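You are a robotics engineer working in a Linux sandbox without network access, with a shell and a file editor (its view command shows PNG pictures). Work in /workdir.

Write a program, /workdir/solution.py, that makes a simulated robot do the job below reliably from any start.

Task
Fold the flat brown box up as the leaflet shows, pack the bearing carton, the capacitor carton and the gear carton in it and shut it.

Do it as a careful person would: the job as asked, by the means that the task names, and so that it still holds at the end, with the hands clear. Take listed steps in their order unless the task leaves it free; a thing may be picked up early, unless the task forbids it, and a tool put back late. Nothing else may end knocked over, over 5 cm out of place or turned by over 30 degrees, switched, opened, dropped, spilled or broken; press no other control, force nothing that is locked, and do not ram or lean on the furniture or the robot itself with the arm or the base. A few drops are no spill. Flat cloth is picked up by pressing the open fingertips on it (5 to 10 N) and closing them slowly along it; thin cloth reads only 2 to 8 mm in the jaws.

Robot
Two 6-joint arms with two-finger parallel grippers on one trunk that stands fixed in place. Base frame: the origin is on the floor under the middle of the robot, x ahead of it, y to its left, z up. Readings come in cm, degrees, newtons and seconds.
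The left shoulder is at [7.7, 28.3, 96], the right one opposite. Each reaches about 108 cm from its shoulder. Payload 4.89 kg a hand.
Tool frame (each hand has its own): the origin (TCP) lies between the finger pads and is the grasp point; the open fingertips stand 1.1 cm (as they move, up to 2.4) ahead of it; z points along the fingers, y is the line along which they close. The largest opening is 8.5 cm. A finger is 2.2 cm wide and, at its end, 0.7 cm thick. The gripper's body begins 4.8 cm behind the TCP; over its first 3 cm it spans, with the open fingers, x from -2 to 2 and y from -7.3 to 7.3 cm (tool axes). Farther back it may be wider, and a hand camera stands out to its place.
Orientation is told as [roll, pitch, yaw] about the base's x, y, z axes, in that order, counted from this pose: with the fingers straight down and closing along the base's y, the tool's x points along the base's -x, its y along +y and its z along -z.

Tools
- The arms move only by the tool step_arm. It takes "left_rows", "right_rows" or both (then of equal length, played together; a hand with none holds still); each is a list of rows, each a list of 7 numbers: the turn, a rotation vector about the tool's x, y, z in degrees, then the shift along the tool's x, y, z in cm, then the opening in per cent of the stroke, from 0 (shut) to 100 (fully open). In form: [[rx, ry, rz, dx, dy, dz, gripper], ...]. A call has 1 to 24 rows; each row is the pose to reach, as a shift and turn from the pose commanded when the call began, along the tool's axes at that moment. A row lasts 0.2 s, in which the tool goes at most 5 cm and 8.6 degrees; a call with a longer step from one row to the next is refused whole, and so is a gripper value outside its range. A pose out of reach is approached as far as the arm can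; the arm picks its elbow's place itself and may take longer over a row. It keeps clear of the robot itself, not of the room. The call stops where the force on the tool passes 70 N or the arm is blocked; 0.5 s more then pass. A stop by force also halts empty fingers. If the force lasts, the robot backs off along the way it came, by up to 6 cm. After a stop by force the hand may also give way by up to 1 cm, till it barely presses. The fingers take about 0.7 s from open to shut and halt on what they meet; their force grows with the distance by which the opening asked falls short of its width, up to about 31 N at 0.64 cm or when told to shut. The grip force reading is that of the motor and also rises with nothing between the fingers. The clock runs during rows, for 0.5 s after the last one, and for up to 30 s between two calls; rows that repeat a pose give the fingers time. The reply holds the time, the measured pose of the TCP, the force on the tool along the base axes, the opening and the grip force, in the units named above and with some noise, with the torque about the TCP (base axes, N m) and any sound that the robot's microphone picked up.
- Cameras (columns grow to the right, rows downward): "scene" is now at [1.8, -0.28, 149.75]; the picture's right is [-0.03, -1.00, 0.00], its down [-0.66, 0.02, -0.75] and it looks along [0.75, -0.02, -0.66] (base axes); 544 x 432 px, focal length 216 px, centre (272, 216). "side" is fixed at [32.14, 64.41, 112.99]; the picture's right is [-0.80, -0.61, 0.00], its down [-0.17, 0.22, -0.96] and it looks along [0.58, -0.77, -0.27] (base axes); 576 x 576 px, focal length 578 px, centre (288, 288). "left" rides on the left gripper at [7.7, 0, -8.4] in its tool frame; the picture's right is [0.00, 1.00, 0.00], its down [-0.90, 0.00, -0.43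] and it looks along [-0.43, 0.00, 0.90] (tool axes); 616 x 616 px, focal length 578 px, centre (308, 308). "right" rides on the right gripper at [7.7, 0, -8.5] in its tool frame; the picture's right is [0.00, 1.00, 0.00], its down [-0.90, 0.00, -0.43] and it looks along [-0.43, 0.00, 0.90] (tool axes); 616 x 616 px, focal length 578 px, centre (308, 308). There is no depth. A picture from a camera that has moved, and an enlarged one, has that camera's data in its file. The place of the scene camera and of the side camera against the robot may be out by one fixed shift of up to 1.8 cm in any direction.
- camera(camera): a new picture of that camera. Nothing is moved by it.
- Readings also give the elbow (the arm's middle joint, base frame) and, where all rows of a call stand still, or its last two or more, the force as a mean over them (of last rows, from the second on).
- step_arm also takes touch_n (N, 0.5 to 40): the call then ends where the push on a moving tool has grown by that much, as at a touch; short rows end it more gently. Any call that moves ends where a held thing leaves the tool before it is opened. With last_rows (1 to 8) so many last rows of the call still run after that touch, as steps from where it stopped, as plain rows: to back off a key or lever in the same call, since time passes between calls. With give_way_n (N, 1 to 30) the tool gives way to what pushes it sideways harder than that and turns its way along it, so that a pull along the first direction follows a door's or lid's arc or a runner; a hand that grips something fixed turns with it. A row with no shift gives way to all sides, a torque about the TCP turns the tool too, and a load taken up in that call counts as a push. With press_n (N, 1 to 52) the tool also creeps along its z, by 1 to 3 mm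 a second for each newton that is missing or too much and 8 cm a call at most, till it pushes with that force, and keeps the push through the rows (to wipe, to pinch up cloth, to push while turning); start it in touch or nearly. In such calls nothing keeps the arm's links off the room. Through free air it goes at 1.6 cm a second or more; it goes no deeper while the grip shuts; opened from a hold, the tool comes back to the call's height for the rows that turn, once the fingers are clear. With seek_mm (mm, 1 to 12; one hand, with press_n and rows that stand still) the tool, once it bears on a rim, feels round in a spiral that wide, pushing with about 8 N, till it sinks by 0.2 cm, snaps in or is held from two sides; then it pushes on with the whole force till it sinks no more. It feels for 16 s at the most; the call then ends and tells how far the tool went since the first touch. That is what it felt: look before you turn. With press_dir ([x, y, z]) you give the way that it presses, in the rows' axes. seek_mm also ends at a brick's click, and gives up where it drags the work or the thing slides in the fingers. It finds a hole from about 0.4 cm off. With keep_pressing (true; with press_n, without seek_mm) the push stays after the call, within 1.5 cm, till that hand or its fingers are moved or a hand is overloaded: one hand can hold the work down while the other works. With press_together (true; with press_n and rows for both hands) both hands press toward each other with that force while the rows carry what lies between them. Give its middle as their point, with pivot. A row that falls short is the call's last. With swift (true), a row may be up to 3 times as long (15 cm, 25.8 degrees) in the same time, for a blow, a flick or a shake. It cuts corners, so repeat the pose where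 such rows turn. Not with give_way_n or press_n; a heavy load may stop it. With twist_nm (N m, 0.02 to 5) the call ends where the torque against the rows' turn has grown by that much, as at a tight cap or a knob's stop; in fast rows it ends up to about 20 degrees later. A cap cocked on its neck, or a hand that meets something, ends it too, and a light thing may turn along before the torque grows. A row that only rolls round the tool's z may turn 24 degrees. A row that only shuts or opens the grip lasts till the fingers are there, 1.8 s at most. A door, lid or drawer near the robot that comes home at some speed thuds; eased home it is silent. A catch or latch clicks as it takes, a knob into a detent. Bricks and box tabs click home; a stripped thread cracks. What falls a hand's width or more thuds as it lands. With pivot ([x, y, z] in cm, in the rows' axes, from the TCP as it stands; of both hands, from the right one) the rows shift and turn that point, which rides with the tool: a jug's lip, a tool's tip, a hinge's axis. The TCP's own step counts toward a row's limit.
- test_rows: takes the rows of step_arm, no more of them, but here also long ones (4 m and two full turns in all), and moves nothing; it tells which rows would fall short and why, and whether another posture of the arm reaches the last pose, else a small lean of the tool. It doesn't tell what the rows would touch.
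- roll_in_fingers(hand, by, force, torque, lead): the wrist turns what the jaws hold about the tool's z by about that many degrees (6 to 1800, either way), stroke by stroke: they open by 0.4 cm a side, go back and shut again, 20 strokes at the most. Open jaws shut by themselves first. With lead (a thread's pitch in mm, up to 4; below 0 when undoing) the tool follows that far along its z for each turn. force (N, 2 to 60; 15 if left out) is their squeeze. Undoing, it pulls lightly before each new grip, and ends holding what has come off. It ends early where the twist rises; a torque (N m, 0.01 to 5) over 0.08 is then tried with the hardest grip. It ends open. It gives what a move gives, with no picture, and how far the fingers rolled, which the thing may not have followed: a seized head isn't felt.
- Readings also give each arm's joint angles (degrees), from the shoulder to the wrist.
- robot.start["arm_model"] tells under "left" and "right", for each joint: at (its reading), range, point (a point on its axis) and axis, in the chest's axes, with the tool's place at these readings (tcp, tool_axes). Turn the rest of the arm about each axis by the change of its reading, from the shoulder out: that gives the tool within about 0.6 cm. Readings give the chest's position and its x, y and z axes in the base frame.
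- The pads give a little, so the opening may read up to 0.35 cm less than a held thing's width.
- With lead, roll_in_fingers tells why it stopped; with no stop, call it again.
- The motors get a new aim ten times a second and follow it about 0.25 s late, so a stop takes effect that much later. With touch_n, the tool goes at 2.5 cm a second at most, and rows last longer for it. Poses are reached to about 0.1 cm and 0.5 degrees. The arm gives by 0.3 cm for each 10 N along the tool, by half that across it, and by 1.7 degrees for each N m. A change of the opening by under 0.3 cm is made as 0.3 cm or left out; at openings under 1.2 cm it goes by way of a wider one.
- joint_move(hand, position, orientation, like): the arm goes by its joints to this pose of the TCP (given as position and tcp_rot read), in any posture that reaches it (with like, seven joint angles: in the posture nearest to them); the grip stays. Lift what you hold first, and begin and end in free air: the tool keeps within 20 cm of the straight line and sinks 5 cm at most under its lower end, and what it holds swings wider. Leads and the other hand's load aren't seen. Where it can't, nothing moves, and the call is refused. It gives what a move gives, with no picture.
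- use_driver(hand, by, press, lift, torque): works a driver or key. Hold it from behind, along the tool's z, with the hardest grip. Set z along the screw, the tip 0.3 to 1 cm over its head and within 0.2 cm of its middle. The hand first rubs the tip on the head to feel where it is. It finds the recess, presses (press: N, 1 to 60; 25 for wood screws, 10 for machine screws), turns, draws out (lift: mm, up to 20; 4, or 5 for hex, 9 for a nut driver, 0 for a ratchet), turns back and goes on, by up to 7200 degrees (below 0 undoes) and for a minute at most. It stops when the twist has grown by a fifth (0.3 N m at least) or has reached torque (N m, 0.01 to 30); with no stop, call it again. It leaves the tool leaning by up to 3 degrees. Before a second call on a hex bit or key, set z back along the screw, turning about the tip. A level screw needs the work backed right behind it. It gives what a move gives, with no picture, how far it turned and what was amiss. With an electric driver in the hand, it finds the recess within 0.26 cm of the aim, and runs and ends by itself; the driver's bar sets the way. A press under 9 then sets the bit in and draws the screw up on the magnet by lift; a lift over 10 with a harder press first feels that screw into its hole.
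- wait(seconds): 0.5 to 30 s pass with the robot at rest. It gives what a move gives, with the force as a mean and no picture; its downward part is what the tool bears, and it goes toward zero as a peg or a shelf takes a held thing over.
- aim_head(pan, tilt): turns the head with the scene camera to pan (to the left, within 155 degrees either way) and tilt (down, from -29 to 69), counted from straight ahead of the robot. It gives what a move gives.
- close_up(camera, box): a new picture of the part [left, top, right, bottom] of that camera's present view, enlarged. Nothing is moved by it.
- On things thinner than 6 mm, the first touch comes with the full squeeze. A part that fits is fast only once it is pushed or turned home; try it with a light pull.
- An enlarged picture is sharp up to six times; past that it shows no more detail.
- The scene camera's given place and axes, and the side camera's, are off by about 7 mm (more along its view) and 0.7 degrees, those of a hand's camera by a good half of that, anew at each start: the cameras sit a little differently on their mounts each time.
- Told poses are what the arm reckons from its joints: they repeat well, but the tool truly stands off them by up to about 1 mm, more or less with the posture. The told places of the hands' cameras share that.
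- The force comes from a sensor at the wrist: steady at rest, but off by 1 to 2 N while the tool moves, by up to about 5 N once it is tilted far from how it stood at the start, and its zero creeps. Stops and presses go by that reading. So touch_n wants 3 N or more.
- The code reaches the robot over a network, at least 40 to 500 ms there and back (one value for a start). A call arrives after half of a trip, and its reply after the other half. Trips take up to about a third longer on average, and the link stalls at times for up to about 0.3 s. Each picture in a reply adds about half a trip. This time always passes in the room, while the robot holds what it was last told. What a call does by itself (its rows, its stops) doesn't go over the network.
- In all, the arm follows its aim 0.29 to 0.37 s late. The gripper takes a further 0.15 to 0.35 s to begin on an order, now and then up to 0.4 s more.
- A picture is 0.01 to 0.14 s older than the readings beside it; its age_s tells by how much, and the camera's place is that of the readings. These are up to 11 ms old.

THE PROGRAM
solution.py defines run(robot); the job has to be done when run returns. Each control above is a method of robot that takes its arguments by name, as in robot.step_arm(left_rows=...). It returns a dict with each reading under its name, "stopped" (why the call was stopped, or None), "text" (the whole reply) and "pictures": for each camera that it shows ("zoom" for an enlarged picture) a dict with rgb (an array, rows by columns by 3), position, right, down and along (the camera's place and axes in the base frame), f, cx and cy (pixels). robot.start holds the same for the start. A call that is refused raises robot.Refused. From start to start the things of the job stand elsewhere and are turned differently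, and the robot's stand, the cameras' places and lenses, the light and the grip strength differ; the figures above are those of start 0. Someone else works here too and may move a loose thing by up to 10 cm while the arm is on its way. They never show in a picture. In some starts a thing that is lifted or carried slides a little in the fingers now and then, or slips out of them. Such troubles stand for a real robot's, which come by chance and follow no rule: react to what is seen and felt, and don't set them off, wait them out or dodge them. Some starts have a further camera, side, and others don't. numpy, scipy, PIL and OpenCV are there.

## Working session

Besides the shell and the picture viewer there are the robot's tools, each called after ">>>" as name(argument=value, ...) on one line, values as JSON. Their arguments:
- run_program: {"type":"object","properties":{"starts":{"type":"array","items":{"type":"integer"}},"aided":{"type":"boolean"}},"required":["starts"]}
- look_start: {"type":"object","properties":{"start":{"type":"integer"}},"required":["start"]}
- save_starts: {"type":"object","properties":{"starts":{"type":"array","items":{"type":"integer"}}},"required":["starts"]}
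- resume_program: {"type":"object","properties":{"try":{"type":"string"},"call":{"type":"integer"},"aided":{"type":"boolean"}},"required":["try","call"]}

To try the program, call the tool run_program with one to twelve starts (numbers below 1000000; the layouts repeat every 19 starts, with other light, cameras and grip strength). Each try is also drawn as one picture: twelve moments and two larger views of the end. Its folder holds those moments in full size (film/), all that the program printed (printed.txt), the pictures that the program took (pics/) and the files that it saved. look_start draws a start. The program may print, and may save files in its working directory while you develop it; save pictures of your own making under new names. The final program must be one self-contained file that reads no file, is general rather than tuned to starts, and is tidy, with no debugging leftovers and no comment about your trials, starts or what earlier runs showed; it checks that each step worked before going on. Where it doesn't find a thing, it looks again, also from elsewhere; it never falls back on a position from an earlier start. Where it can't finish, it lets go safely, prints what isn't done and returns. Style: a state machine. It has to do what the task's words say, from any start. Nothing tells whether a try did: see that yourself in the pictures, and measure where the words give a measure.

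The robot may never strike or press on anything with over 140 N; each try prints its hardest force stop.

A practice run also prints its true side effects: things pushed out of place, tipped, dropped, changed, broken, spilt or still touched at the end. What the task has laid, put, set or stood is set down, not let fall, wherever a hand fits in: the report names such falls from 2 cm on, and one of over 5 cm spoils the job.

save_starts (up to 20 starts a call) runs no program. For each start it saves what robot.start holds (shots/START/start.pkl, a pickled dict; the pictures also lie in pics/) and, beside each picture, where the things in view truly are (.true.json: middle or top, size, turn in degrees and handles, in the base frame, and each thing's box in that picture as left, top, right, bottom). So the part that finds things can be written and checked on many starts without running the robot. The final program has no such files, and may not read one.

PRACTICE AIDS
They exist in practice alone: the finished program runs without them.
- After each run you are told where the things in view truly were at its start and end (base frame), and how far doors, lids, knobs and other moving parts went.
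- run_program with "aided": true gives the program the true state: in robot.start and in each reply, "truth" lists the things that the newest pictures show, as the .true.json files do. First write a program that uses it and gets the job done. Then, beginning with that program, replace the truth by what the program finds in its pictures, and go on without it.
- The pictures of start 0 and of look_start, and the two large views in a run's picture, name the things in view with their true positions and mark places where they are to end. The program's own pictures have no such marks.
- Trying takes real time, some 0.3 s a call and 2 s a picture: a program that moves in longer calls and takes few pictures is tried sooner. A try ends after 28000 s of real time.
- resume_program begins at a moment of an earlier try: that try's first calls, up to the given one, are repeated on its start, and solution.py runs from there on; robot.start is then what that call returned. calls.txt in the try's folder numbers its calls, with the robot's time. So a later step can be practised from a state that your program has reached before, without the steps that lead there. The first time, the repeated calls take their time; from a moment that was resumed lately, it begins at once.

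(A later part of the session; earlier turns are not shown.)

>>> run_program(starts=[0,4,13,18], aided=true)

```text
start 0: the program ran to its end; ended at 922 s after 386 calls; force stops 0; side effects: none; picture: runs/031_start0/film.png
truly, at the start (base frame, cm): flat brown box middle [81.0, 0.3, 76.1], turned 161.0 degrees; bearing carton middle [100.8, 11.0, 77.2], turned -95.0 degrees; flat brown box inside top [81.0, 0.1, 76.3], turned 161.0 degrees; capacitor carton middle [99.9, 1.7, 77.3], turned -103.0 degrees; gear carton middle [97.9, -7.9, 77.1], turned -91.0 degrees; flat brown box right lid wing middle [64.7, -16.3, 76.1], turned to 0.0 degrees (shut 90.0, open 0.0); flat brown box right back ear middle [67.2, -6.1, 76.1], turned to 0.0 degrees (shut 90.0, open 0.0); flat brown box lid middle [74.3, -19.2, 76.1], turned to 0.0 degrees (shut 90.0, open 0.0); flat brown box lid flap middle [71.2, -28.3, 76.1], turned to 0.0 degrees (shut 90.0, open 0.0); flat brown box right front ear middle [74.0, 14.0, 76.1], turned to -0.0 degrees (shut 90.0, open 0.0); flat brown box back wall middle [77.6, -9.7, 76.1], turned to -0.0 degrees (shut 90.0, open 0.0); flat brown box right side middle [70.5, 3.9, 76.1], turned to 0.0 degrees (shut 90.0, open 0.0); test block lid middle [97.3, 35.0, 79.0], turned to -0.0 degrees (shut 0.0, open 100.0); flat brown box inner wall middle [86.2, 15.4, 76.1], turned to 0.0 degrees (shut 90.0, open 0.0); flat brown box wall top middle [85.3, 12.9, 76.1], turned to -0.0 degrees (shut 90.0, open 0.0); quick-connect test block middle [98.0, 35.0, 78.1], turned -90.0 degrees
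truly, at the end (base frame, cm): flat brown box middle [72.8, 15.4, 76.1], turned -180.0 degrees; bearing carton middle [67.9, 15.2, 77.5], turned -89.0 degrees; flat brown box inside top [72.8, 15.2, 76.3], turned -180.0 degrees; capacitor carton middle [73.1, 15.5, 77.6], turned -89.0 degrees; gear carton middle [77.7, 15.3, 77.4], turned -90.0 degrees; flat brown box wall top middle [72.7, 23.3, 81.0], turned to 88.5 degrees (shut 90.0, open 0.0); flat brown box right front ear middle [67.0, 23.2, 78.6], turned to 89.6 degrees (shut 90.0, open 0.0); flat brown box front wall middle [72.7, 23.6, 78.6], turned to 89.4 degrees (shut 90.0, open 0.0); flat brown box inner wall middle [72.8, 22.9, 78.6], turned to 90.7 degrees (shut 90.0, open 0.0); flat brown box lid flap middle [72.8, 22.4, 78.8], turned to 86.2 degrees (shut 90.0, open 0.0); flat brown box left front ear middle [78.5, 23.3, 78.6], turned to 89.6 degrees (shut 90.0, open 0.0); flat brown box lid middle [72.8, 14.7, 80.8], turned to 93.4 degrees (shut 90.0, open 0.0); flat brown box right side middle [64.1, 15.3, 78.6], turned to 89.4 degrees (shut 90.0, open 0.0); flat brown box right lid wing middle [64.6, 14.9, 79.0], turned to 89.9 degrees (shut 90.0, open 0.0); flat brown box left lid wing middle [81.0, 15.0, 79.0], turned to 91.2 degrees (shut 90.0, open 0.0); flat brown box left side middle [81.5, 15.5, 78.6], turned to 89.4 degrees (shut 90.0, open 0.0)
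truly, parts that move: flat brown box right lid wing turns from 90 (shut) to 0 (open) degrees: 0 at the start, 0 to 163.6 on the way, 89.9 at the end; flat brown box right back ear turns from 90 (shut) to 0 (open) degrees: 0 at the start, -27.9 to 165.9 on the way, 89.4 at the end; flat brown box lid turns from 90 (shut) to 0 (open) degrees: 0 at the start, -0.5 to 93.4 on the way, 93.4 at the end; flat brown box lid flap turns from 90 (shut) to 0 (open) degrees: 0 at the start, 0 to 110 on the way, 86.2 at the end; flat brown box right front ear turns from 90 (shut) to 0 (open) degrees: -0 at the start, -27.9 to 166.8 on the way, 89.6 at the end; flat brown box back wall turns from 90 (shut) to 0 (open) degrees: -0 at the start, -1.2 to 90.6 on the way, 87.4 at the end; flat brown box right side turns from 90 (shut) to 0 (open) degrees: 0 at the start, 0 to 146.5 on the way, 89.4 at the end; test block lid turns from 0 (shut) to 100 (open) degrees: -0 at the start, -0 to -0 on the way, -0 at the end
  ] 0 t0
down t=844.8 | r tip[ 5.53 -0.17  0.89] e[0.05 0.02 0.  ] F[ 0.49 -0.9   1.1 ] g5.22
     >  box[ 0.16 -0.08  0.1 ] yaw 0.0 tilt 0 nS=89 fS=89 nFE=90 fFE=90 nBE=92 fBE=91 FW=89 WT=85 IW=94 BW=41 fW=92 unseen:LID,FLAP,nW bear[-4.74 -0.24  1.5 ] 1 t0 capa[0.36 0.02 1.6 ] 1 t0 gear[ 5.06 -0.21  1.4 ] 0 t0
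== check_carton 848.7
     look#42 [72.66 15.57 76.  ] 0.4 err[-0.14  0.07 -0.  ] 0.30 q0.29 0.28 nfe=97/90  0.3s
     carton#43 bearing m0.93 q1.00 [67.88 15.38 76.29] 1 [4.4 4.4 2.4] true[67.9 15.3 76.3] 1 tilt 0
     carton#44 capacitor m0.73 q1.00 [73.17 15.67 76.25] 0 [2.6 5.8 3.4] true[73.  15.6 76.3] 1 tilt 0
     carton#45 gear m0.73 q0.75 [77.58 15.46 76.31] 0 [2.2 5.2 4. ] true[77.7 15.4 76.3] 0 tilt 0
== shut_lid 855.2
     look#46 [72.56 15.47 76.  ] 0.5 err[-0.24 -0.03 -0.  ] 0.42 q0.27 0.27 nfe=97/90  0.3s
lowered t=894.5 | l tip[0.21 8.31 4.8 ] e[ 0.08  0.22 -0.3 ] F[ 0.63  2.89 20.4 ] g0.0 | r tip[-0.3   1.04  9.88] e[-0.28  0.1   0.22] F[-0.12 -2.6   0.6 ] g0.0
     >  box[0.24 0.03 0.1 ] yaw 0.0 tilt 0 nS=89 nFE=90 fFE=90 FW=90 WT=85 IW=94 BW=91 LID=63 FLAP=59 nW=90 fW=92 unseen:fS,nBE,fBE bear[-4.66 -0.13  1.5 ] 1 t0 capa[0.54 0.03 1.6 ] 1 t0 gear[ 5.14 -0.21  1.4 ] 0 t0
lowered t=900.5 | l tip[0.2  8.33 5.05] e[0.07 0.28 0.17] F[-3.42  9.23 25.3 ] g0.0 | r tip[-0.34  2.28  7.9 ] e[-0.34  0.05  0.24] F[-0.42 -2.5   1.3 ] g0.0
     >  box[ 0.24 -0.07  0.1 ] yaw 0.0 tilt 0 nS=89 nFE=90 fFE=90 FW=91 WT=89 IW=90 BW=90 LID=77 FLAP=98 nW=90 fW=92 unseen:fS,nBE,fBE bear[-4.56 -0.23  1.5 ] 1 t0 capa[0.54 0.03 1.6 ] 1 t0 gear[ 5.14 -0.21  1.4 ] 0 t0
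left t=904.0 | l tip[ 0.03 24.11 10.35] e[0. 0. 0.] F[ 0.19 -0.9   0.5 ] g0.0 | r tip[-0.26  2.27  7.88] e[-0.26  0.05  0.22] F[ 0.27 -3.5   1.3 ] g0.0
     >  box[ 0.24 -0.07  0.1 ] yaw 0.0 tilt 0 nS=89 fS=89 nFE=90 fFE=90 FW=89 WT=88 IW=91 LID=79 FLAP=94 nW=90 fW=92 unseen:nBE,fBE,BW bear[-4.66 -0.23  1.5 ] 1 t0 capa[ 0.54 -0.07  1.6 ] 1 t0 gear[ 5.14 -0.21  1.4 ] 0 t0
lowered t=907.3 | l tip[ 0.03 24.08 10.33] e[-0.   -0.03 -0.02] F[ 0.29 -0.6   0.4 ] g0.0 | r tip[-0.24  2.94  5.34] e[-0.23  0.06  0.3 ] F[ 0.58 -1.71  1.8 ] g0.0
     >  box[ 0.24 -0.07  0.1 ] yaw 0.0 tilt 0 nS=89 fS=89 nFE=90 fFE=90 FW=89 WT=88 IW=91 LID=93 FLAP=87 nW=90 fW=91 unseen:nBE,fBE,BW bear[-4.66 -0.23  1.5 ] 1 t0 capa[0.54 0.03 1.6 ] 1 t0 gear[ 5.14 -0.21  1.4 ] 0 t0
     look#47 [72.7 15.3 76. ] 0.5 err[-0.1 -0.1 -0. ] 0.09 q0.26 0.34 lid=93/93 nfe=97/90  2.3s
== withdraw 915.9
The box is folded, packed and shut.

start 4: the program ran to its end; ended at 917 s after 398 calls; force stops 0; side effects: none; picture: runs/031_start4/film.png
truly, at the start (base frame, cm): flat brown box middle [65.6, 4.3, 76.1], turned -179.0 degrees; bearing carton middle [85.7, 20.1, 77.2], turned -81.0 degrees; flat brown box inside top [65.6, 4.2, 76.3], turned -179.0 degrees; capacitor carton middle [83.1, 11.3, 77.3], turned -76.0 degrees; gear carton middle [85.1, 1.7, 77.1], turned -91.0 degrees; flat brown box right lid wing middle [56.0, -16.8, 76.1], turned to 0.0 degrees (shut 90.0, open 0.0); flat brown box right back ear middle [54.8, -6.4, 76.1], turned to 0.0 degrees (shut 90.0, open 0.0); flat brown box lid middle [66.1, -16.3, 76.1], turned to 0.0 degrees (shut 90.0, open 0.0); flat brown box lid flap middle [66.3, -25.9, 76.1], turned to 0.0 degrees (shut 90.0, open 0.0); flat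 brown box back wall middle [65.9, -6.2, 76.1], turned to -0.0 degrees (shut 90.0, open 0.0); flat brown box inner wall middle [65.3, 20.3, 76.1], turned to 0.0 degrees (shut 90.0, open 0.0); flat brown box right side middle [54.6, 4.1, 76.1], turned to 0.0 degrees (shut 90.0, open 0.0); flat brown box wall top middle [65.3, 17.6, 76.1], turned to -0.0 degrees (shut 90.0, open 0.0); flat brown box left lid wing middle [76.1, -16.4, 76.1], turned to 0.0 degrees (shut 90.0, open 0.0); test block lid middle [82.3, 45.0, 79.0], turned to -0.0 degrees (shut 0.0, open 100.0); flat brown box front wall middle [65.4, 14.9, 76.1], turned to -0.0 degrees (shut 90.0, open 0.0)
truly, at the end (base frame, cm): flat brown box middle [59.7, 15.1, 76.1], turned -178.0 degrees; bearing carton middle [54.8, 14.7, 77.5], turned -88.0 degrees; flat brown box inside top [59.7, 14.9, 76.3], turned -178.0 degrees; capacitor carton middle [59.9, 14.9, 77.6], turned -88.0 degrees; gear carton middle [64.8, 15.2, 77.4], turned -88.0 degrees; flat brown box wall top middle [59.5, 22.9, 81.0], turned to 85.8 degrees (shut 90.0, open 0.0); flat brown box right front ear middle [53.7, 22.7, 78.6], turned to 89.6 degrees (shut 90.0, open 0.0); flat brown box front wall middle [59.4, 23.2, 78.6], turned to 89.4 degrees (shut 90.0, open 0.0); flat brown box inner wall middle [59.5, 22.5, 78.6], turned to 93.4 degrees (shut 90.0, open 0.0); flat brown box lid flap middle [59.5, 22.1, 78.6], turned to 85.9 degrees (shut 90.0, open 0.0); flat brown box left front ear middle [65.2, 23.1, 78.6], turned to 89.6 degrees (shut 90.0, open 0.0); flat brown box lid middle [59.8, 14.4, 80.8], turned to 93.8 degrees (shut 90.0, open 0.0); flat brown box right side middle [51.1, 14.8, 78.6], turned to 89.4 degrees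 (shut 90.0, open 0.0); flat brown box right lid wing middle [51.6, 14.3, 78.9], turned to 90.3 degrees (shut 90.0, open 0.0); test block lid middle [82.3, 45.0, 79.0], turned to -0.0 degrees (shut 0.0, open 100.0); flat brown box left lid wing middle [68.0, 14.9, 78.9], turned to 89.2 degrees (shut 90.0, open 0.0)
truly, parts that move: flat brown box right lid wing turns from 90 (shut) to 0 (open) degrees: 0 at the start, 0 to 160.1 on the way, 90.3 at the end; flat brown box right back ear turns from 90 (shut) to 0 (open) degrees: 0 at the start, -28.5 to 165.3 on the way, 89.6 at the end; flat brown box lid turns from 90 (shut) to 0 (open) degrees: 0 at the start, -2.7 to 93.8 on the way, 93.8 at the end; flat brown box lid flap turns from 90 (shut) to 0 (open) degrees: 0 at the start, 0 to 110.6 on the way, 85.9 at the end; flat brown box back wall turns from 90 (shut) to 0 (open) degrees: -0 at the start, -1.9 to 90.6 on the way, 87.5 at the end; flat brown box inner wall turns from 90 (shut) to 0 (open) degrees: 0 at the start, 0 to 124.9 on the way, 93.4 at the end; flat brown box right side turns from 90 (shut) to 0 (open) degrees: 0 at the start, 0 to 146.8 on the way, 89.4 at the end; flat brown box wall top turns from 90 (shut) to 0 (open) degrees: -0 at the start, -0 to 86.8 on the way, 85.8 at the end
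 t1
down t=845.4 | l tip[ 5.11 -0.07  0.43] e[-0.    0.13  0.  ] F[-0.88  0.73  1.3 ] g5.19
     >  box[ 0.08 -0.02  0.09] yaw 2.0 tilt 0 nS=89 fS=89 nFE=90 fFE=90 nBE=92 fBE=91 FW=90 WT=78 IW=101 BW=40 fW=90 unseen:LID,FLAP,nW bear[-4.83 -0.17  1.49] 1 t0 capa[ 0.27 -0.22  1.59] 2 t0 gear[ 5.08 -0.06  1.39] 1 t0
== check_carton 849.4
     look#45 [59.64 15.21 76.01] 1.7 err[-0.06  0.01  0.01] 0.01 q0.32 0.33 nfe=96/90  0.3s
     carton#46 bearing m0.91 q1.00 [54.74 14.93 76.31] 1 [4.4 4.4 2.4] true[54.8 14.9 76.3] 1 tilt 0
     carton#47 capacitor m0.78 q1.00 [60.   15.11 76.25] 1 [2.6 5.8 3.4] true[59.9 15.  76.3] 2 tilt 0
     carton#48 gear m0.70 q0.80 [64.64 15.27 76.31] 2 [2.2 5.2 4. ] true[64.7 15.3 76.3] 1 tilt 0
== shut_lid 851.8
     look#49 [59.61 15.18 76.01] 1.7 err[-0.09 -0.02  0.01] -0.03 q0.32 0.33 nfe=96/90  0.3s
lowered t=890.3 | l tip[0.18 8.19 4.99] e[ 0.14  0.15 -0.29] F[-3.02  6.09 21.  ] g0.0 | r tip[0.1  0.96 9.74] e[0.08 0.01 0.08] F[-0.83 -1.08  1.5 ] g0.0
     >  box[0.19 0.02 0.09] yaw 2.0 tilt 0 fS=89 nFE=90 fFE=90 FW=90 WT=78 IW=101 BW=91 LID=63 FLAP=58 nW=90 fW=90 unseen:nS,nBE,fBE bear[-4.82 -0.13  1.49] 1 t0 capa[ 0.28 -0.18  1.59] 2 t0 gear[ 5.19 -0.13  1.39] 1 t0
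lowered t=896.1 | l tip[0.18 8.19 5.1 ] e[0.12 0.19 0.03] F[-2.07  7.76 24.7 ] g0.0 | r tip[0.11 2.21 7.79] e[ 0.1  -0.01  0.13] F[-1.24 -1.46  2.5 ] g0.0
     >  box[0.19 0.02 0.09] yaw 2.0 tilt 0 nS=89 fS=89 nFE=90 fFE=90 FW=91 WT=87 IW=93 LID=77 FLAP=100 nW=90 fW=90 unseen:nBE,fBE,BW bear[-4.82 -0.13  1.49] 1 t0 capa[ 0.28 -0.18  1.59] 2 t0 gear[ 5.19 -0.13  1.39] 1 t0
left t=899.5 | l tip[ 0.04 23.99 10.49] e[0. 0. 0.] F[-0.09  0.3   0.3 ] g0.0 | r tip[0.19 2.2  7.71] e[ 0.17 -0.02  0.05] F[-1.24 -1.46  1.8 ] g0.0
     >  box[ 0.09 -0.08  0.09] yaw 2.0 tilt 0 nS=89 fS=89 nFE=90 fFE=90 FW=89 WT=86 IW=93 LID=80 FLAP=93 nW=90 fW=90 unseen:nBE,fBE,BW bear[-4.82 -0.33  1.49] 2 t0 capa[ 0.28 -0.38  1.59] 2 t0 gear[ 5.19 -0.23  1.39] 2 t0
lowered t=902.7 | l tip[ 0.06 23.95 10.5 ] e[ 0.02 -0.04  0.01] F[-0.08  0.6   0.1 ] g0.0 | r tip[0.12 2.88 5.13] e[0.12 0.01 0.09] F[ 0.07 -1.    2.6 ] g0.0
     >  box[ 0.09 -0.08  0.09] yaw 2.0 tilt 0 nS=89 fS=89 nFE=90 fFE=90 FW=89 WT=86 IW=93 LID=93 FLAP=87 nW=90 fW=89 unseen:nBE,fBE,BW bear[-4.82 -0.33  1.49] 2 t0 capa[ 0.28 -0.28  1.59] 2 t0 gear[ 5.19 -0.23  1.39] 2 t0
     look#50 [59.55 15.02 76.01] 1.8 err[-0.15 -0.08  0.01] -0.01 q0.29 0.43 lid=95/94 nfe=97/90  2.3s
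== withdraw 911.1
The box is folded, packed and shut.

start 13: the program ran to its end; ended at 946 s after 385 calls; force stops 0; side effects: none; picture: runs/031_start13/film.png
truly, at the start (base frame, cm): flat brown box middle [79.7, -8.3, 76.1], turned -171.0 degrees; bearing carton middle [99.4, 7.5, 77.2], turned -110.0 degrees; flat brown box inside top [79.8, -8.4, 76.3], turned -171.0 degrees; capacitor carton middle [98.3, -4.8, 77.3], turned -82.0 degrees; gear carton middle [100.5, -16.6, 77.1], turned -101.0 degrees; flat brown box inner wall middle [77.2, 7.6, 76.1], turned to 0.0 degrees (shut 90.0, open 0.0); flat brown box wall top middle [77.6, 4.9, 76.1], turned to -0.0 degrees (shut 90.0, open 0.0); flat brown box right front ear middle [67.1, 0.6, 76.1], turned to -0.0 degrees (shut 90.0, open 0.0); flat brown box right back ear middle [70.5, -20.4, 76.1], turned to 0.0 degrees (shut 90.0, open 0.0); flat brown box front wall middle [78.1, 2.2, 76.1], turned to -0.0 degrees (shut 90.0, open 0.0); flat brown box right lid wing middle [73.1, -30.5, 76.1], turned to 0.0 degrees (shut 90.0, open 0.0); flat brown box right side middle [68.8, -10.0, 76.1], turned to 0.0 degrees (shut 90.0, open 0.0); test block lid middle [97.3, 30.0, 79.0], turned to -0.0 degrees (shut 0.0, open 100.0); flat brown box left front ear middle [88.9, 4.1, 76.1], turned to -0.0 degrees (shut 90.0, open 0.0); quick-connect test block middle [98.0, 30.0, 78.1], turned -90.0 degrees; flat brown box back wall middle [81.4, -18.7, 76.1], turned to -0.0 degrees (shut 90.0, open 0.0)
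truly, at the end (base frame, cm): flat brown box middle [73.3, 15.2, 76.1], turned -178.0 degrees; bearing carton middle [68.6, 15.2, 77.5], turned -89.0 degrees; flat brown box inside top [73.3, 15.0, 76.3], turned -178.0 degrees; capacitor carton middle [73.8, 15.0, 77.6], turned -89.0 degrees; gear carton middle [78.4, 15.1, 77.4], turned -88.0 degrees; flat brown box wall top middle [73.0, 23.0, 81.0], turned to 88.4 degrees (shut 90.0, open 0.0); flat brown box right front ear middle [67.3, 22.8, 78.6], turned to 89.6 degrees (shut 90.0, open 0.0); flat brown box front wall middle [73.0, 23.4, 78.6], turned to 89.4 degrees (shut 90.0, open 0.0); flat brown box inner wall middle [73.1, 22.7, 78.6], turned to 90.7 degrees (shut 90.0, open 0.0); flat brown box lid flap middle [73.1, 22.2, 78.3], turned to 84.8 degrees (shut 90.0, open 0.0); flat brown box left front ear middle [78.8, 23.2, 78.6], turned to 89.6 degrees (shut 90.0, open 0.0); flat brown box lid middle [73.3, 14.5, 80.6], turned to 94.9 degrees (shut 90.0, open 0.0); flat brown box right side middle [64.6, 14.9, 78.6], turned to 89.6 degrees (shut 90.0, open 0.0); flat brown box right lid wing middle [65.1, 14.5, 78.8], turned to 90.0 degrees (shut 90.0, open 0.0); flat brown box left side middle [82.0, 15.5, 78.6], turned to 89.6 degrees (shut 90.0, open 0.0); flat brown box left lid wing middle [81.5, 15.0, 78.8], turned to 90.0 degrees (shut 90.0, open 0.0)
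truly, parts that move: flat brown box inner wall turns from 90 (shut) to 0 (open) degrees: 0 at the start, 0 to 110.2 on the way, 90.7 at the end; flat brown box wall top turns from 90 (shut) to 0 (open) degrees: -0 at the start, -0 to 91.1 on the way, 88.4 at the end; flat brown box right front ear turns from 90 (shut) to 0 (open) degrees: -0 at the start, -27.9 to 165.3 on the way, 89.6 at the end; flat brown box right back ear turns from 90 (shut) to 0 (open) degrees: 0 at the start, -27.9 to 163.4 on the way, 89.6 at the end; flat brown box front wall turns from 90 (shut) to 0 (open) degrees: -0 at the start, -0 to 90.6 on the way, 89.4 at the end; flat brown box right lid wing turns from 90 (shut) to 0 (open) degrees: 0 at the start, 0 to 160.5 on the way, 90 at the end; flat brown box right side turns from 90 (shut) to 0 (open) degrees: 0 at the start, 0 to 146.6 on the way, 89.6 at the end; test block lid turns from 0 (shut) to 100 (open) degrees: -0 at the start, -0 to -0 on the way, -0 at the end
own t=864.3 | r tip[ 5.56 -0.21  0.84] e[ 0.07 -0.    0.  ] F[-0.18  0.51  2.2 ] g5.18
     >  box[0.04 0.08 0.04] yaw 2.0 tilt 0 nS=89 fS=89 nFE=90 fFE=90 nBE=91 fBE=92 FW=89 WT=88 IW=91 BW=38 fW=90 unseen:LID,FLAP,nW bear[-4.65  0.24  1.44] 1 t0 capa[ 0.44 -0.14  1.54] 1 t0 gear[ 5.14 -0.2   1.34] 2 t0
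== check_carton 868.4
     look#42 [73.27 15.23 76.06] 2.0 err[-0.03 -0.07  0.06] 0.23 q0.35 0.35 nfe=96/90  0.3s
     carton#43 bearing m0.92 q1.00 [68.52 15.25 76.34] 2 [4.4 4.4 2.4] true[68.6 15.3 76.3] 1 tilt 0
     carton#44 capacitor m0.75 q1.00 [73.87 15.12 76.31] 1 [2.6 5.8 3.4] true[73.7 15.1 76.3] 1 tilt 0
     carton#45 gear m0.73 q0.80 [78.29 15.18 76.36] 1 [2.2 5.2 4. ] true[78.4 15.2 76.3] 2 tilt 0
== shut_lid 875.1
     look#46 [73.25 15.18 76.06] 1.9 err[-0.05 -0.12  0.06] 0.22 q0.34 0.35 nfe=96/90  0.3s
lowered t=916.7 | l tip[0.12 8.1  5.  ] e[ 0.09  0.05 -0.3 ] F[-1.18  3.64 20.8 ] g0.0 | r tip[-0.09  0.95  9.47] e[-0.09  0.01 -0.19] F[-0.53 -0.88  1.3 ] g0.0
     >  box[0.05 0.02 0.04] yaw 2.0 tilt 0 nS=89 nFE=90 fFE=90 FW=90 WT=88 IW=91 BW=91 LID=64 FLAP=59 nW=90 fW=90 unseen:fS,nBE,fBE bear[-4.65  0.18  1.44] 1 t0 capa[ 0.54 -0.2   1.54] 1 t0 gear[ 5.14 -0.25  1.34] 2 t0
lowered t=922.7 | l tip[0.17 8.09 5.06] e[ 0.12  0.1  -0.03] F[-0.93  7.94 23.7 ] g0.0 | r tip[-0.05  2.1   7.53] e[-0.04 -0.11 -0.12] F[ 0.  -2.8  4.1] g0.0
     >  box[0.05 0.02 0.04] yaw 2.0 tilt 0 nS=89 fS=89 nFE=90 fFE=90 FW=91 WT=88 IW=91 LID=78 FLAP=102 nW=90 fW=90 unseen:nBE,fBE,BW bear[-4.65  0.18  1.44] 1 t0 capa[ 0.54 -0.2   1.54] 1 t0 gear[ 5.14 -0.25  1.34] 2 t0
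left t=926.4 | l tip[-0.04 23.97 10.33] e[0. 0. 0.] F[ 0.51  0.38 -0.2 ] g0.0 | r tip[-0.03  2.16  7.39] e[-0.02 -0.05 -0.26] F[-0.02 -0.5   1.4 ] g0.0
     >  box[0.05 0.02 0.04] yaw 2.0 tilt 0 nS=89 fS=89 nFE=90 fFE=90 FW=89 WT=88 IW=91 LID=81 FLAP=94 nW=90 fW=90 unseen:nBE,fBE,BW bear[-4.65  0.18  1.44] 1 t0 capa[ 0.54 -0.2   1.54] 1 t0 gear[ 5.14 -0.25  1.34] 2 t0
lowered t=929.9 | l tip[-0.05 23.96 10.32] e[-0.01 -0.02 -0.01] F[ 0.41  0.29 -0.6 ] g0.0 | r tip[-0.02  2.85  4.91] e[-0.02 -0.01 -0.13] F[-0.73 -0.98  5.1 ] g0.0
     >  box[0.05 0.02 0.04] yaw 2.0 tilt 0 nS=90 fS=90 nFE=90 fFE=90 FW=89 WT=88 IW=91 LID=94 FLAP=86 nW=90 fW=90 unseen:nBE,fBE,BW bear[-4.65  0.18  1.44] 1 t0 capa[ 0.54 -0.2   1.54] 1 t0 gear[ 5.14 -0.25  1.34] 2 t0
     look#47 [73.3  15.14 76.06] 1.9 err[-0.   -0.06  0.06] 0.12 q0.29 0.37 lid=95/95 nfe=96/90  2.4s
== withdraw 940.0
The box is folded, packed and shut.

start 18: the program ran to its end; ended at 1020 s after 450 calls; force stops 0; side effects: none; picture: runs/031_start18/film.png
truly, at the start (base frame, cm): flat brown box middle [68.5, -8.1, 76.1], turned -174.0 degrees; bearing carton middle [84.8, 6.1, 77.2], turned -98.0 degrees; flat brown box inside top [68.5, -8.3, 76.3], turned -174.0 degrees; capacitor carton middle [86.0, -7.2, 77.3], turned -88.0 degrees; gear carton middle [85.3, -15.0, 77.1], turned -90.0 degrees; flat brown box right lid wing middle [60.8, -30.0, 76.1], turned to 0.0 degrees (shut 90.0, open 0.0); test block lid middle [82.3, 30.0, 79.0], turned to -0.0 degrees (shut 0.0, open 100.0); flat brown box lid flap middle [71.8, -38.1, 76.1], turned to 0.0 degrees (shut 90.0, open 0.0); flat brown box right back ear middle [58.7, -19.8, 76.1], turned to 0.0 degrees (shut 90.0, open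 0.0); flat brown box lid middle [70.8, -28.6, 76.1], turned to 0.0 degrees (shut 90.0, open 0.0); quick-connect test block middle [83.0, 30.0, 78.1], turned -90.0 degrees; flat brown box back wall middle [69.7, -18.6, 76.1], turned to -0.0 degrees (shut 90.0, open 0.0); flat brown box inner wall middle [66.8, 7.8, 76.1], turned to 0.0 degrees (shut 90.0, open 0.0); flat brown box wall top middle [67.1, 5.2, 76.1], turned to -0.0 degrees (shut 90.0, open 0.0); flat brown box left lid wing middle [80.8, -27.8, 76.1], turned to 0.0 degrees (shut 90.0, open 0.0); flat brown box right side middle [57.5, -9.3, 76.1], turned to 0.0 degrees (shut 90.0, open 0.0)
truly, at the end (base frame, cm): flat brown box middle [59.9, 16.0, 76.1], turned -178.0 degrees; bearing carton middle [55.1, 15.7, 77.5], turned -87.0 degrees; flat brown box inside top [59.9, 15.8, 76.3], turned -178.0 degrees; capacitor carton middle [60.4, 15.7, 77.6], turned -88.0 degrees; gear carton middle [65.5, 16.0, 77.4], turned -88.0 degrees; flat brown box wall top middle [59.7, 23.9, 81.0], turned to 85.4 degrees (shut 90.0, open 0.0); flat brown box right front ear middle [53.9, 23.6, 78.6], turned to 89.6 degrees (shut 90.0, open 0.0); flat brown box front wall middle [59.6, 24.2, 78.6], turned to 89.4 degrees (shut 90.0, open 0.0); flat brown box inner wall middle [59.7, 23.5, 78.6], turned to 93.7 degrees (shut 90.0, open 0.0); flat brown box lid flap middle [59.7, 23.0, 78.6], turned to 85.8 degrees (shut 90.0, open 0.0); flat brown box left front ear middle [65.4, 24.0, 78.6], turned to 89.6 degrees (shut 90.0, open 0.0); flat brown box lid middle [60.0, 15.3, 80.8], turned to 93.9 degrees (shut 90.0, open 0.0); flat brown box right side middle [51.3, 15.7, 78.6], turned to 89.5 degrees (shut 90.0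, open 0.0); flat brown box right lid wing middle [51.8, 15.3, 78.9], turned to 90.2 degrees (shut 90.0, open 0.0); new white capacitor middle [78.1, 53.7, 76.9], turned -70.0 degrees; flat brown box left lid wing middle [68.2, 15.8, 78.9], turned to 89.4 degrees (shut 90.0, open 0.0)
truly, parts that move: flat brown box right lid wing turns from 90 (shut) to 0 (open) degrees: 0 at the start, 0 to 158.5 on the way, 90.2 at the end; test block lid turns from 0 (shut) to 100 (open) degrees: -0 at the start, -0 to -0 on the way, -0 at the end; flat brown box lid flap turns from 90 (shut) to 0 (open) degrees: 0 at the start, 0 to 110.1 on the way, 85.8 at the end; flat brown box right back ear turns from 90 (shut) to 0 (open) degrees: 0 at the start, -28.7 to 163.9 on the way, 90.8 at the end; flat brown box lid turns from 90 (shut) to 0 (open) degrees: 0 at the start, -1.4 to 93.9 on the way, 93.9 at the end; flat brown box back wall turns from 90 (shut) to 0 (open) degrees: -0 at the start, -1.5 to 90.6 on the way, 87.5 at the end; flat brown box inner wall turns from 90 (shut) to 0 (open) degrees: 0 at the start, 0 to 123.3 on the way, 93.7 at the end; flat brown box wall top turns from 90 (shut) to 0 (open) degrees: -0 at the start, -0 to 86.5 on the way, 85.4 at the end
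gear[ 5.41 -0.2   7.09] 2 t0
down t=946.1 | r tip[ 5.38 -0.17  0.42] e[0.28 0.02 0.  ] F[-0.7   0.02  0.3 ] g5.21
     >  box[-0.18  0.05  0.09] yaw 2.0 tilt 0 nS=89 fS=89 nFE=90 fFE=90 nBE=91 fBE=92 FW=90 WT=78 IW=101 BW=38 fW=90 unseen:LID,FLAP,nW bear[-4.99 -0.12  1.49] 2 t0 capa[ 0.31 -0.26  1.59] 2 t0 gear[ 5.41 -0.2   1.39] 2 t0
== check_carton 949.7
     look#62 [60.09 16.03 76.01] 1.6 err[ 0.19 -0.07  0.01] -0.16 q0.34 0.34   0.3s
     carton#63 bearing m0.91 q1.00 [55.15 15.77 76.32] 3 [4.4 4.4 2.4] true[55.1 15.8 76.3] 2 tilt 0
     carton#64 capacitor m0.73 q1.00 [60.64 15.73 76.24] 1 [2.6 5.8 3.4] true[60.4 15.8 76.3] 2 tilt 0
     carton#65 gear m0.76 q0.95 [65.58 15.92 76.3 ] 1 [2.2 5.2 4. ] true[65.5 16.  76.3] 2 tilt 0
== shut_lid 956.0
     look#66 [60.08 16.   76.01] 1.5 err[ 0.18 -0.1   0.01] -0.19 q0.34 0.34   0.3s
lowered t=993.9 | l tip[0.11 8.23 5.01] e[ 0.1   0.21 -0.18] F[ 0.26  2.29 21.1 ] g0.0 | r tip[0.25 1.01 9.77] e[0.23 0.07 0.12] F[ 0.08 -0.7   2.4 ] g0.0
     >  box[-0.18  0.    0.09] yaw 2.0 tilt 0 fS=89 nFE=91 fFE=91 FW=90 WT=78 IW=101 BW=91 LID=62 FLAP=58 nW=90 fW=90 unseen:nS,nBE,fBE bear[-4.99 -0.07  1.49] 2 t0 capa[ 0.31 -0.31  1.59] 2 t0 gear[ 5.51 -0.15  1.39] 2 t0
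lowered t=999.5 | l tip[0.16 8.19 5.11] e[0.15 0.19 0.13] F[-4.02  6.61 24.2 ] g0.0 | r tip[0.22 2.2  7.8 ] e[ 0.2  -0.02  0.14] F[-0.04 -1.4   3.8 ] g0.0
     >  box[-0.18  0.    0.09] yaw 2.0 tilt 0 fS=89 nFE=90 fFE=90 FW=91 WT=86 IW=94 BW=90 LID=76 FLAP=101 nW=90 fW=90 unseen:nS,nBE,fBE bear[-4.99 -0.07  1.49] 2 t0 capa[ 0.31 -0.31  1.59] 2 t0 gear[ 5.51 -0.15  1.39] 2 t0
left t=1002.8 | l tip[-0.02 23.94 10.7 ] e[0. 0. 0.] F[-1.01 -0.17  0.5 ] g0.0 | r tip[0.23 2.23 7.75] e[0.21 0.01 0.09] F[-1.13 -1.27  2.9 ] g0.0
     >  box[-0.18  0.    0.09] yaw 2.0 tilt 0 nS=89 fS=89 nFE=90 fFE=90 FW=89 WT=85 IW=94 LID=77 FLAP=96 nW=90 fW=90 unseen:nBE,fBE,BW bear[-4.99 -0.17  1.49] 3 t0 capa[ 0.31 -0.31  1.59] 2 t0 gear[ 5.41 -0.25  1.39] 2 t0
lowered t=1006.0 | l tip[-0.01 23.93 10.69] e[ 0.01 -0.01 -0.01] F[-0.91 -0.38  0.5 ] g0.0 | r tip[0.3  2.96 5.16] e[0.3  0.09 0.12] F[-0.29  0.31  2.9 ] g0.0
     >  box[-0.18  0.    0.09] yaw 2.0 tilt 0 nS=89 fS=89 nFE=90 fFE=90 FW=89 WT=85 IW=94 LID=94 FLAP=86 nW=90 fW=89 unseen:nBE,fBE,BW bear[-4.99 -0.17  1.49] 3 t0 capa[ 0.31 -0.31  1.59] 2 t0 gear[ 5.41 -0.15  1.39] 2 t0
     look#67 [59.97 15.88 76.01] 1.9 err[ 0.07 -0.12  0.01] 0.03 q0.29 0.41 lid=94/94  2.3s
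== withdraw 1014.2
The box is folded, packed and shut.
```

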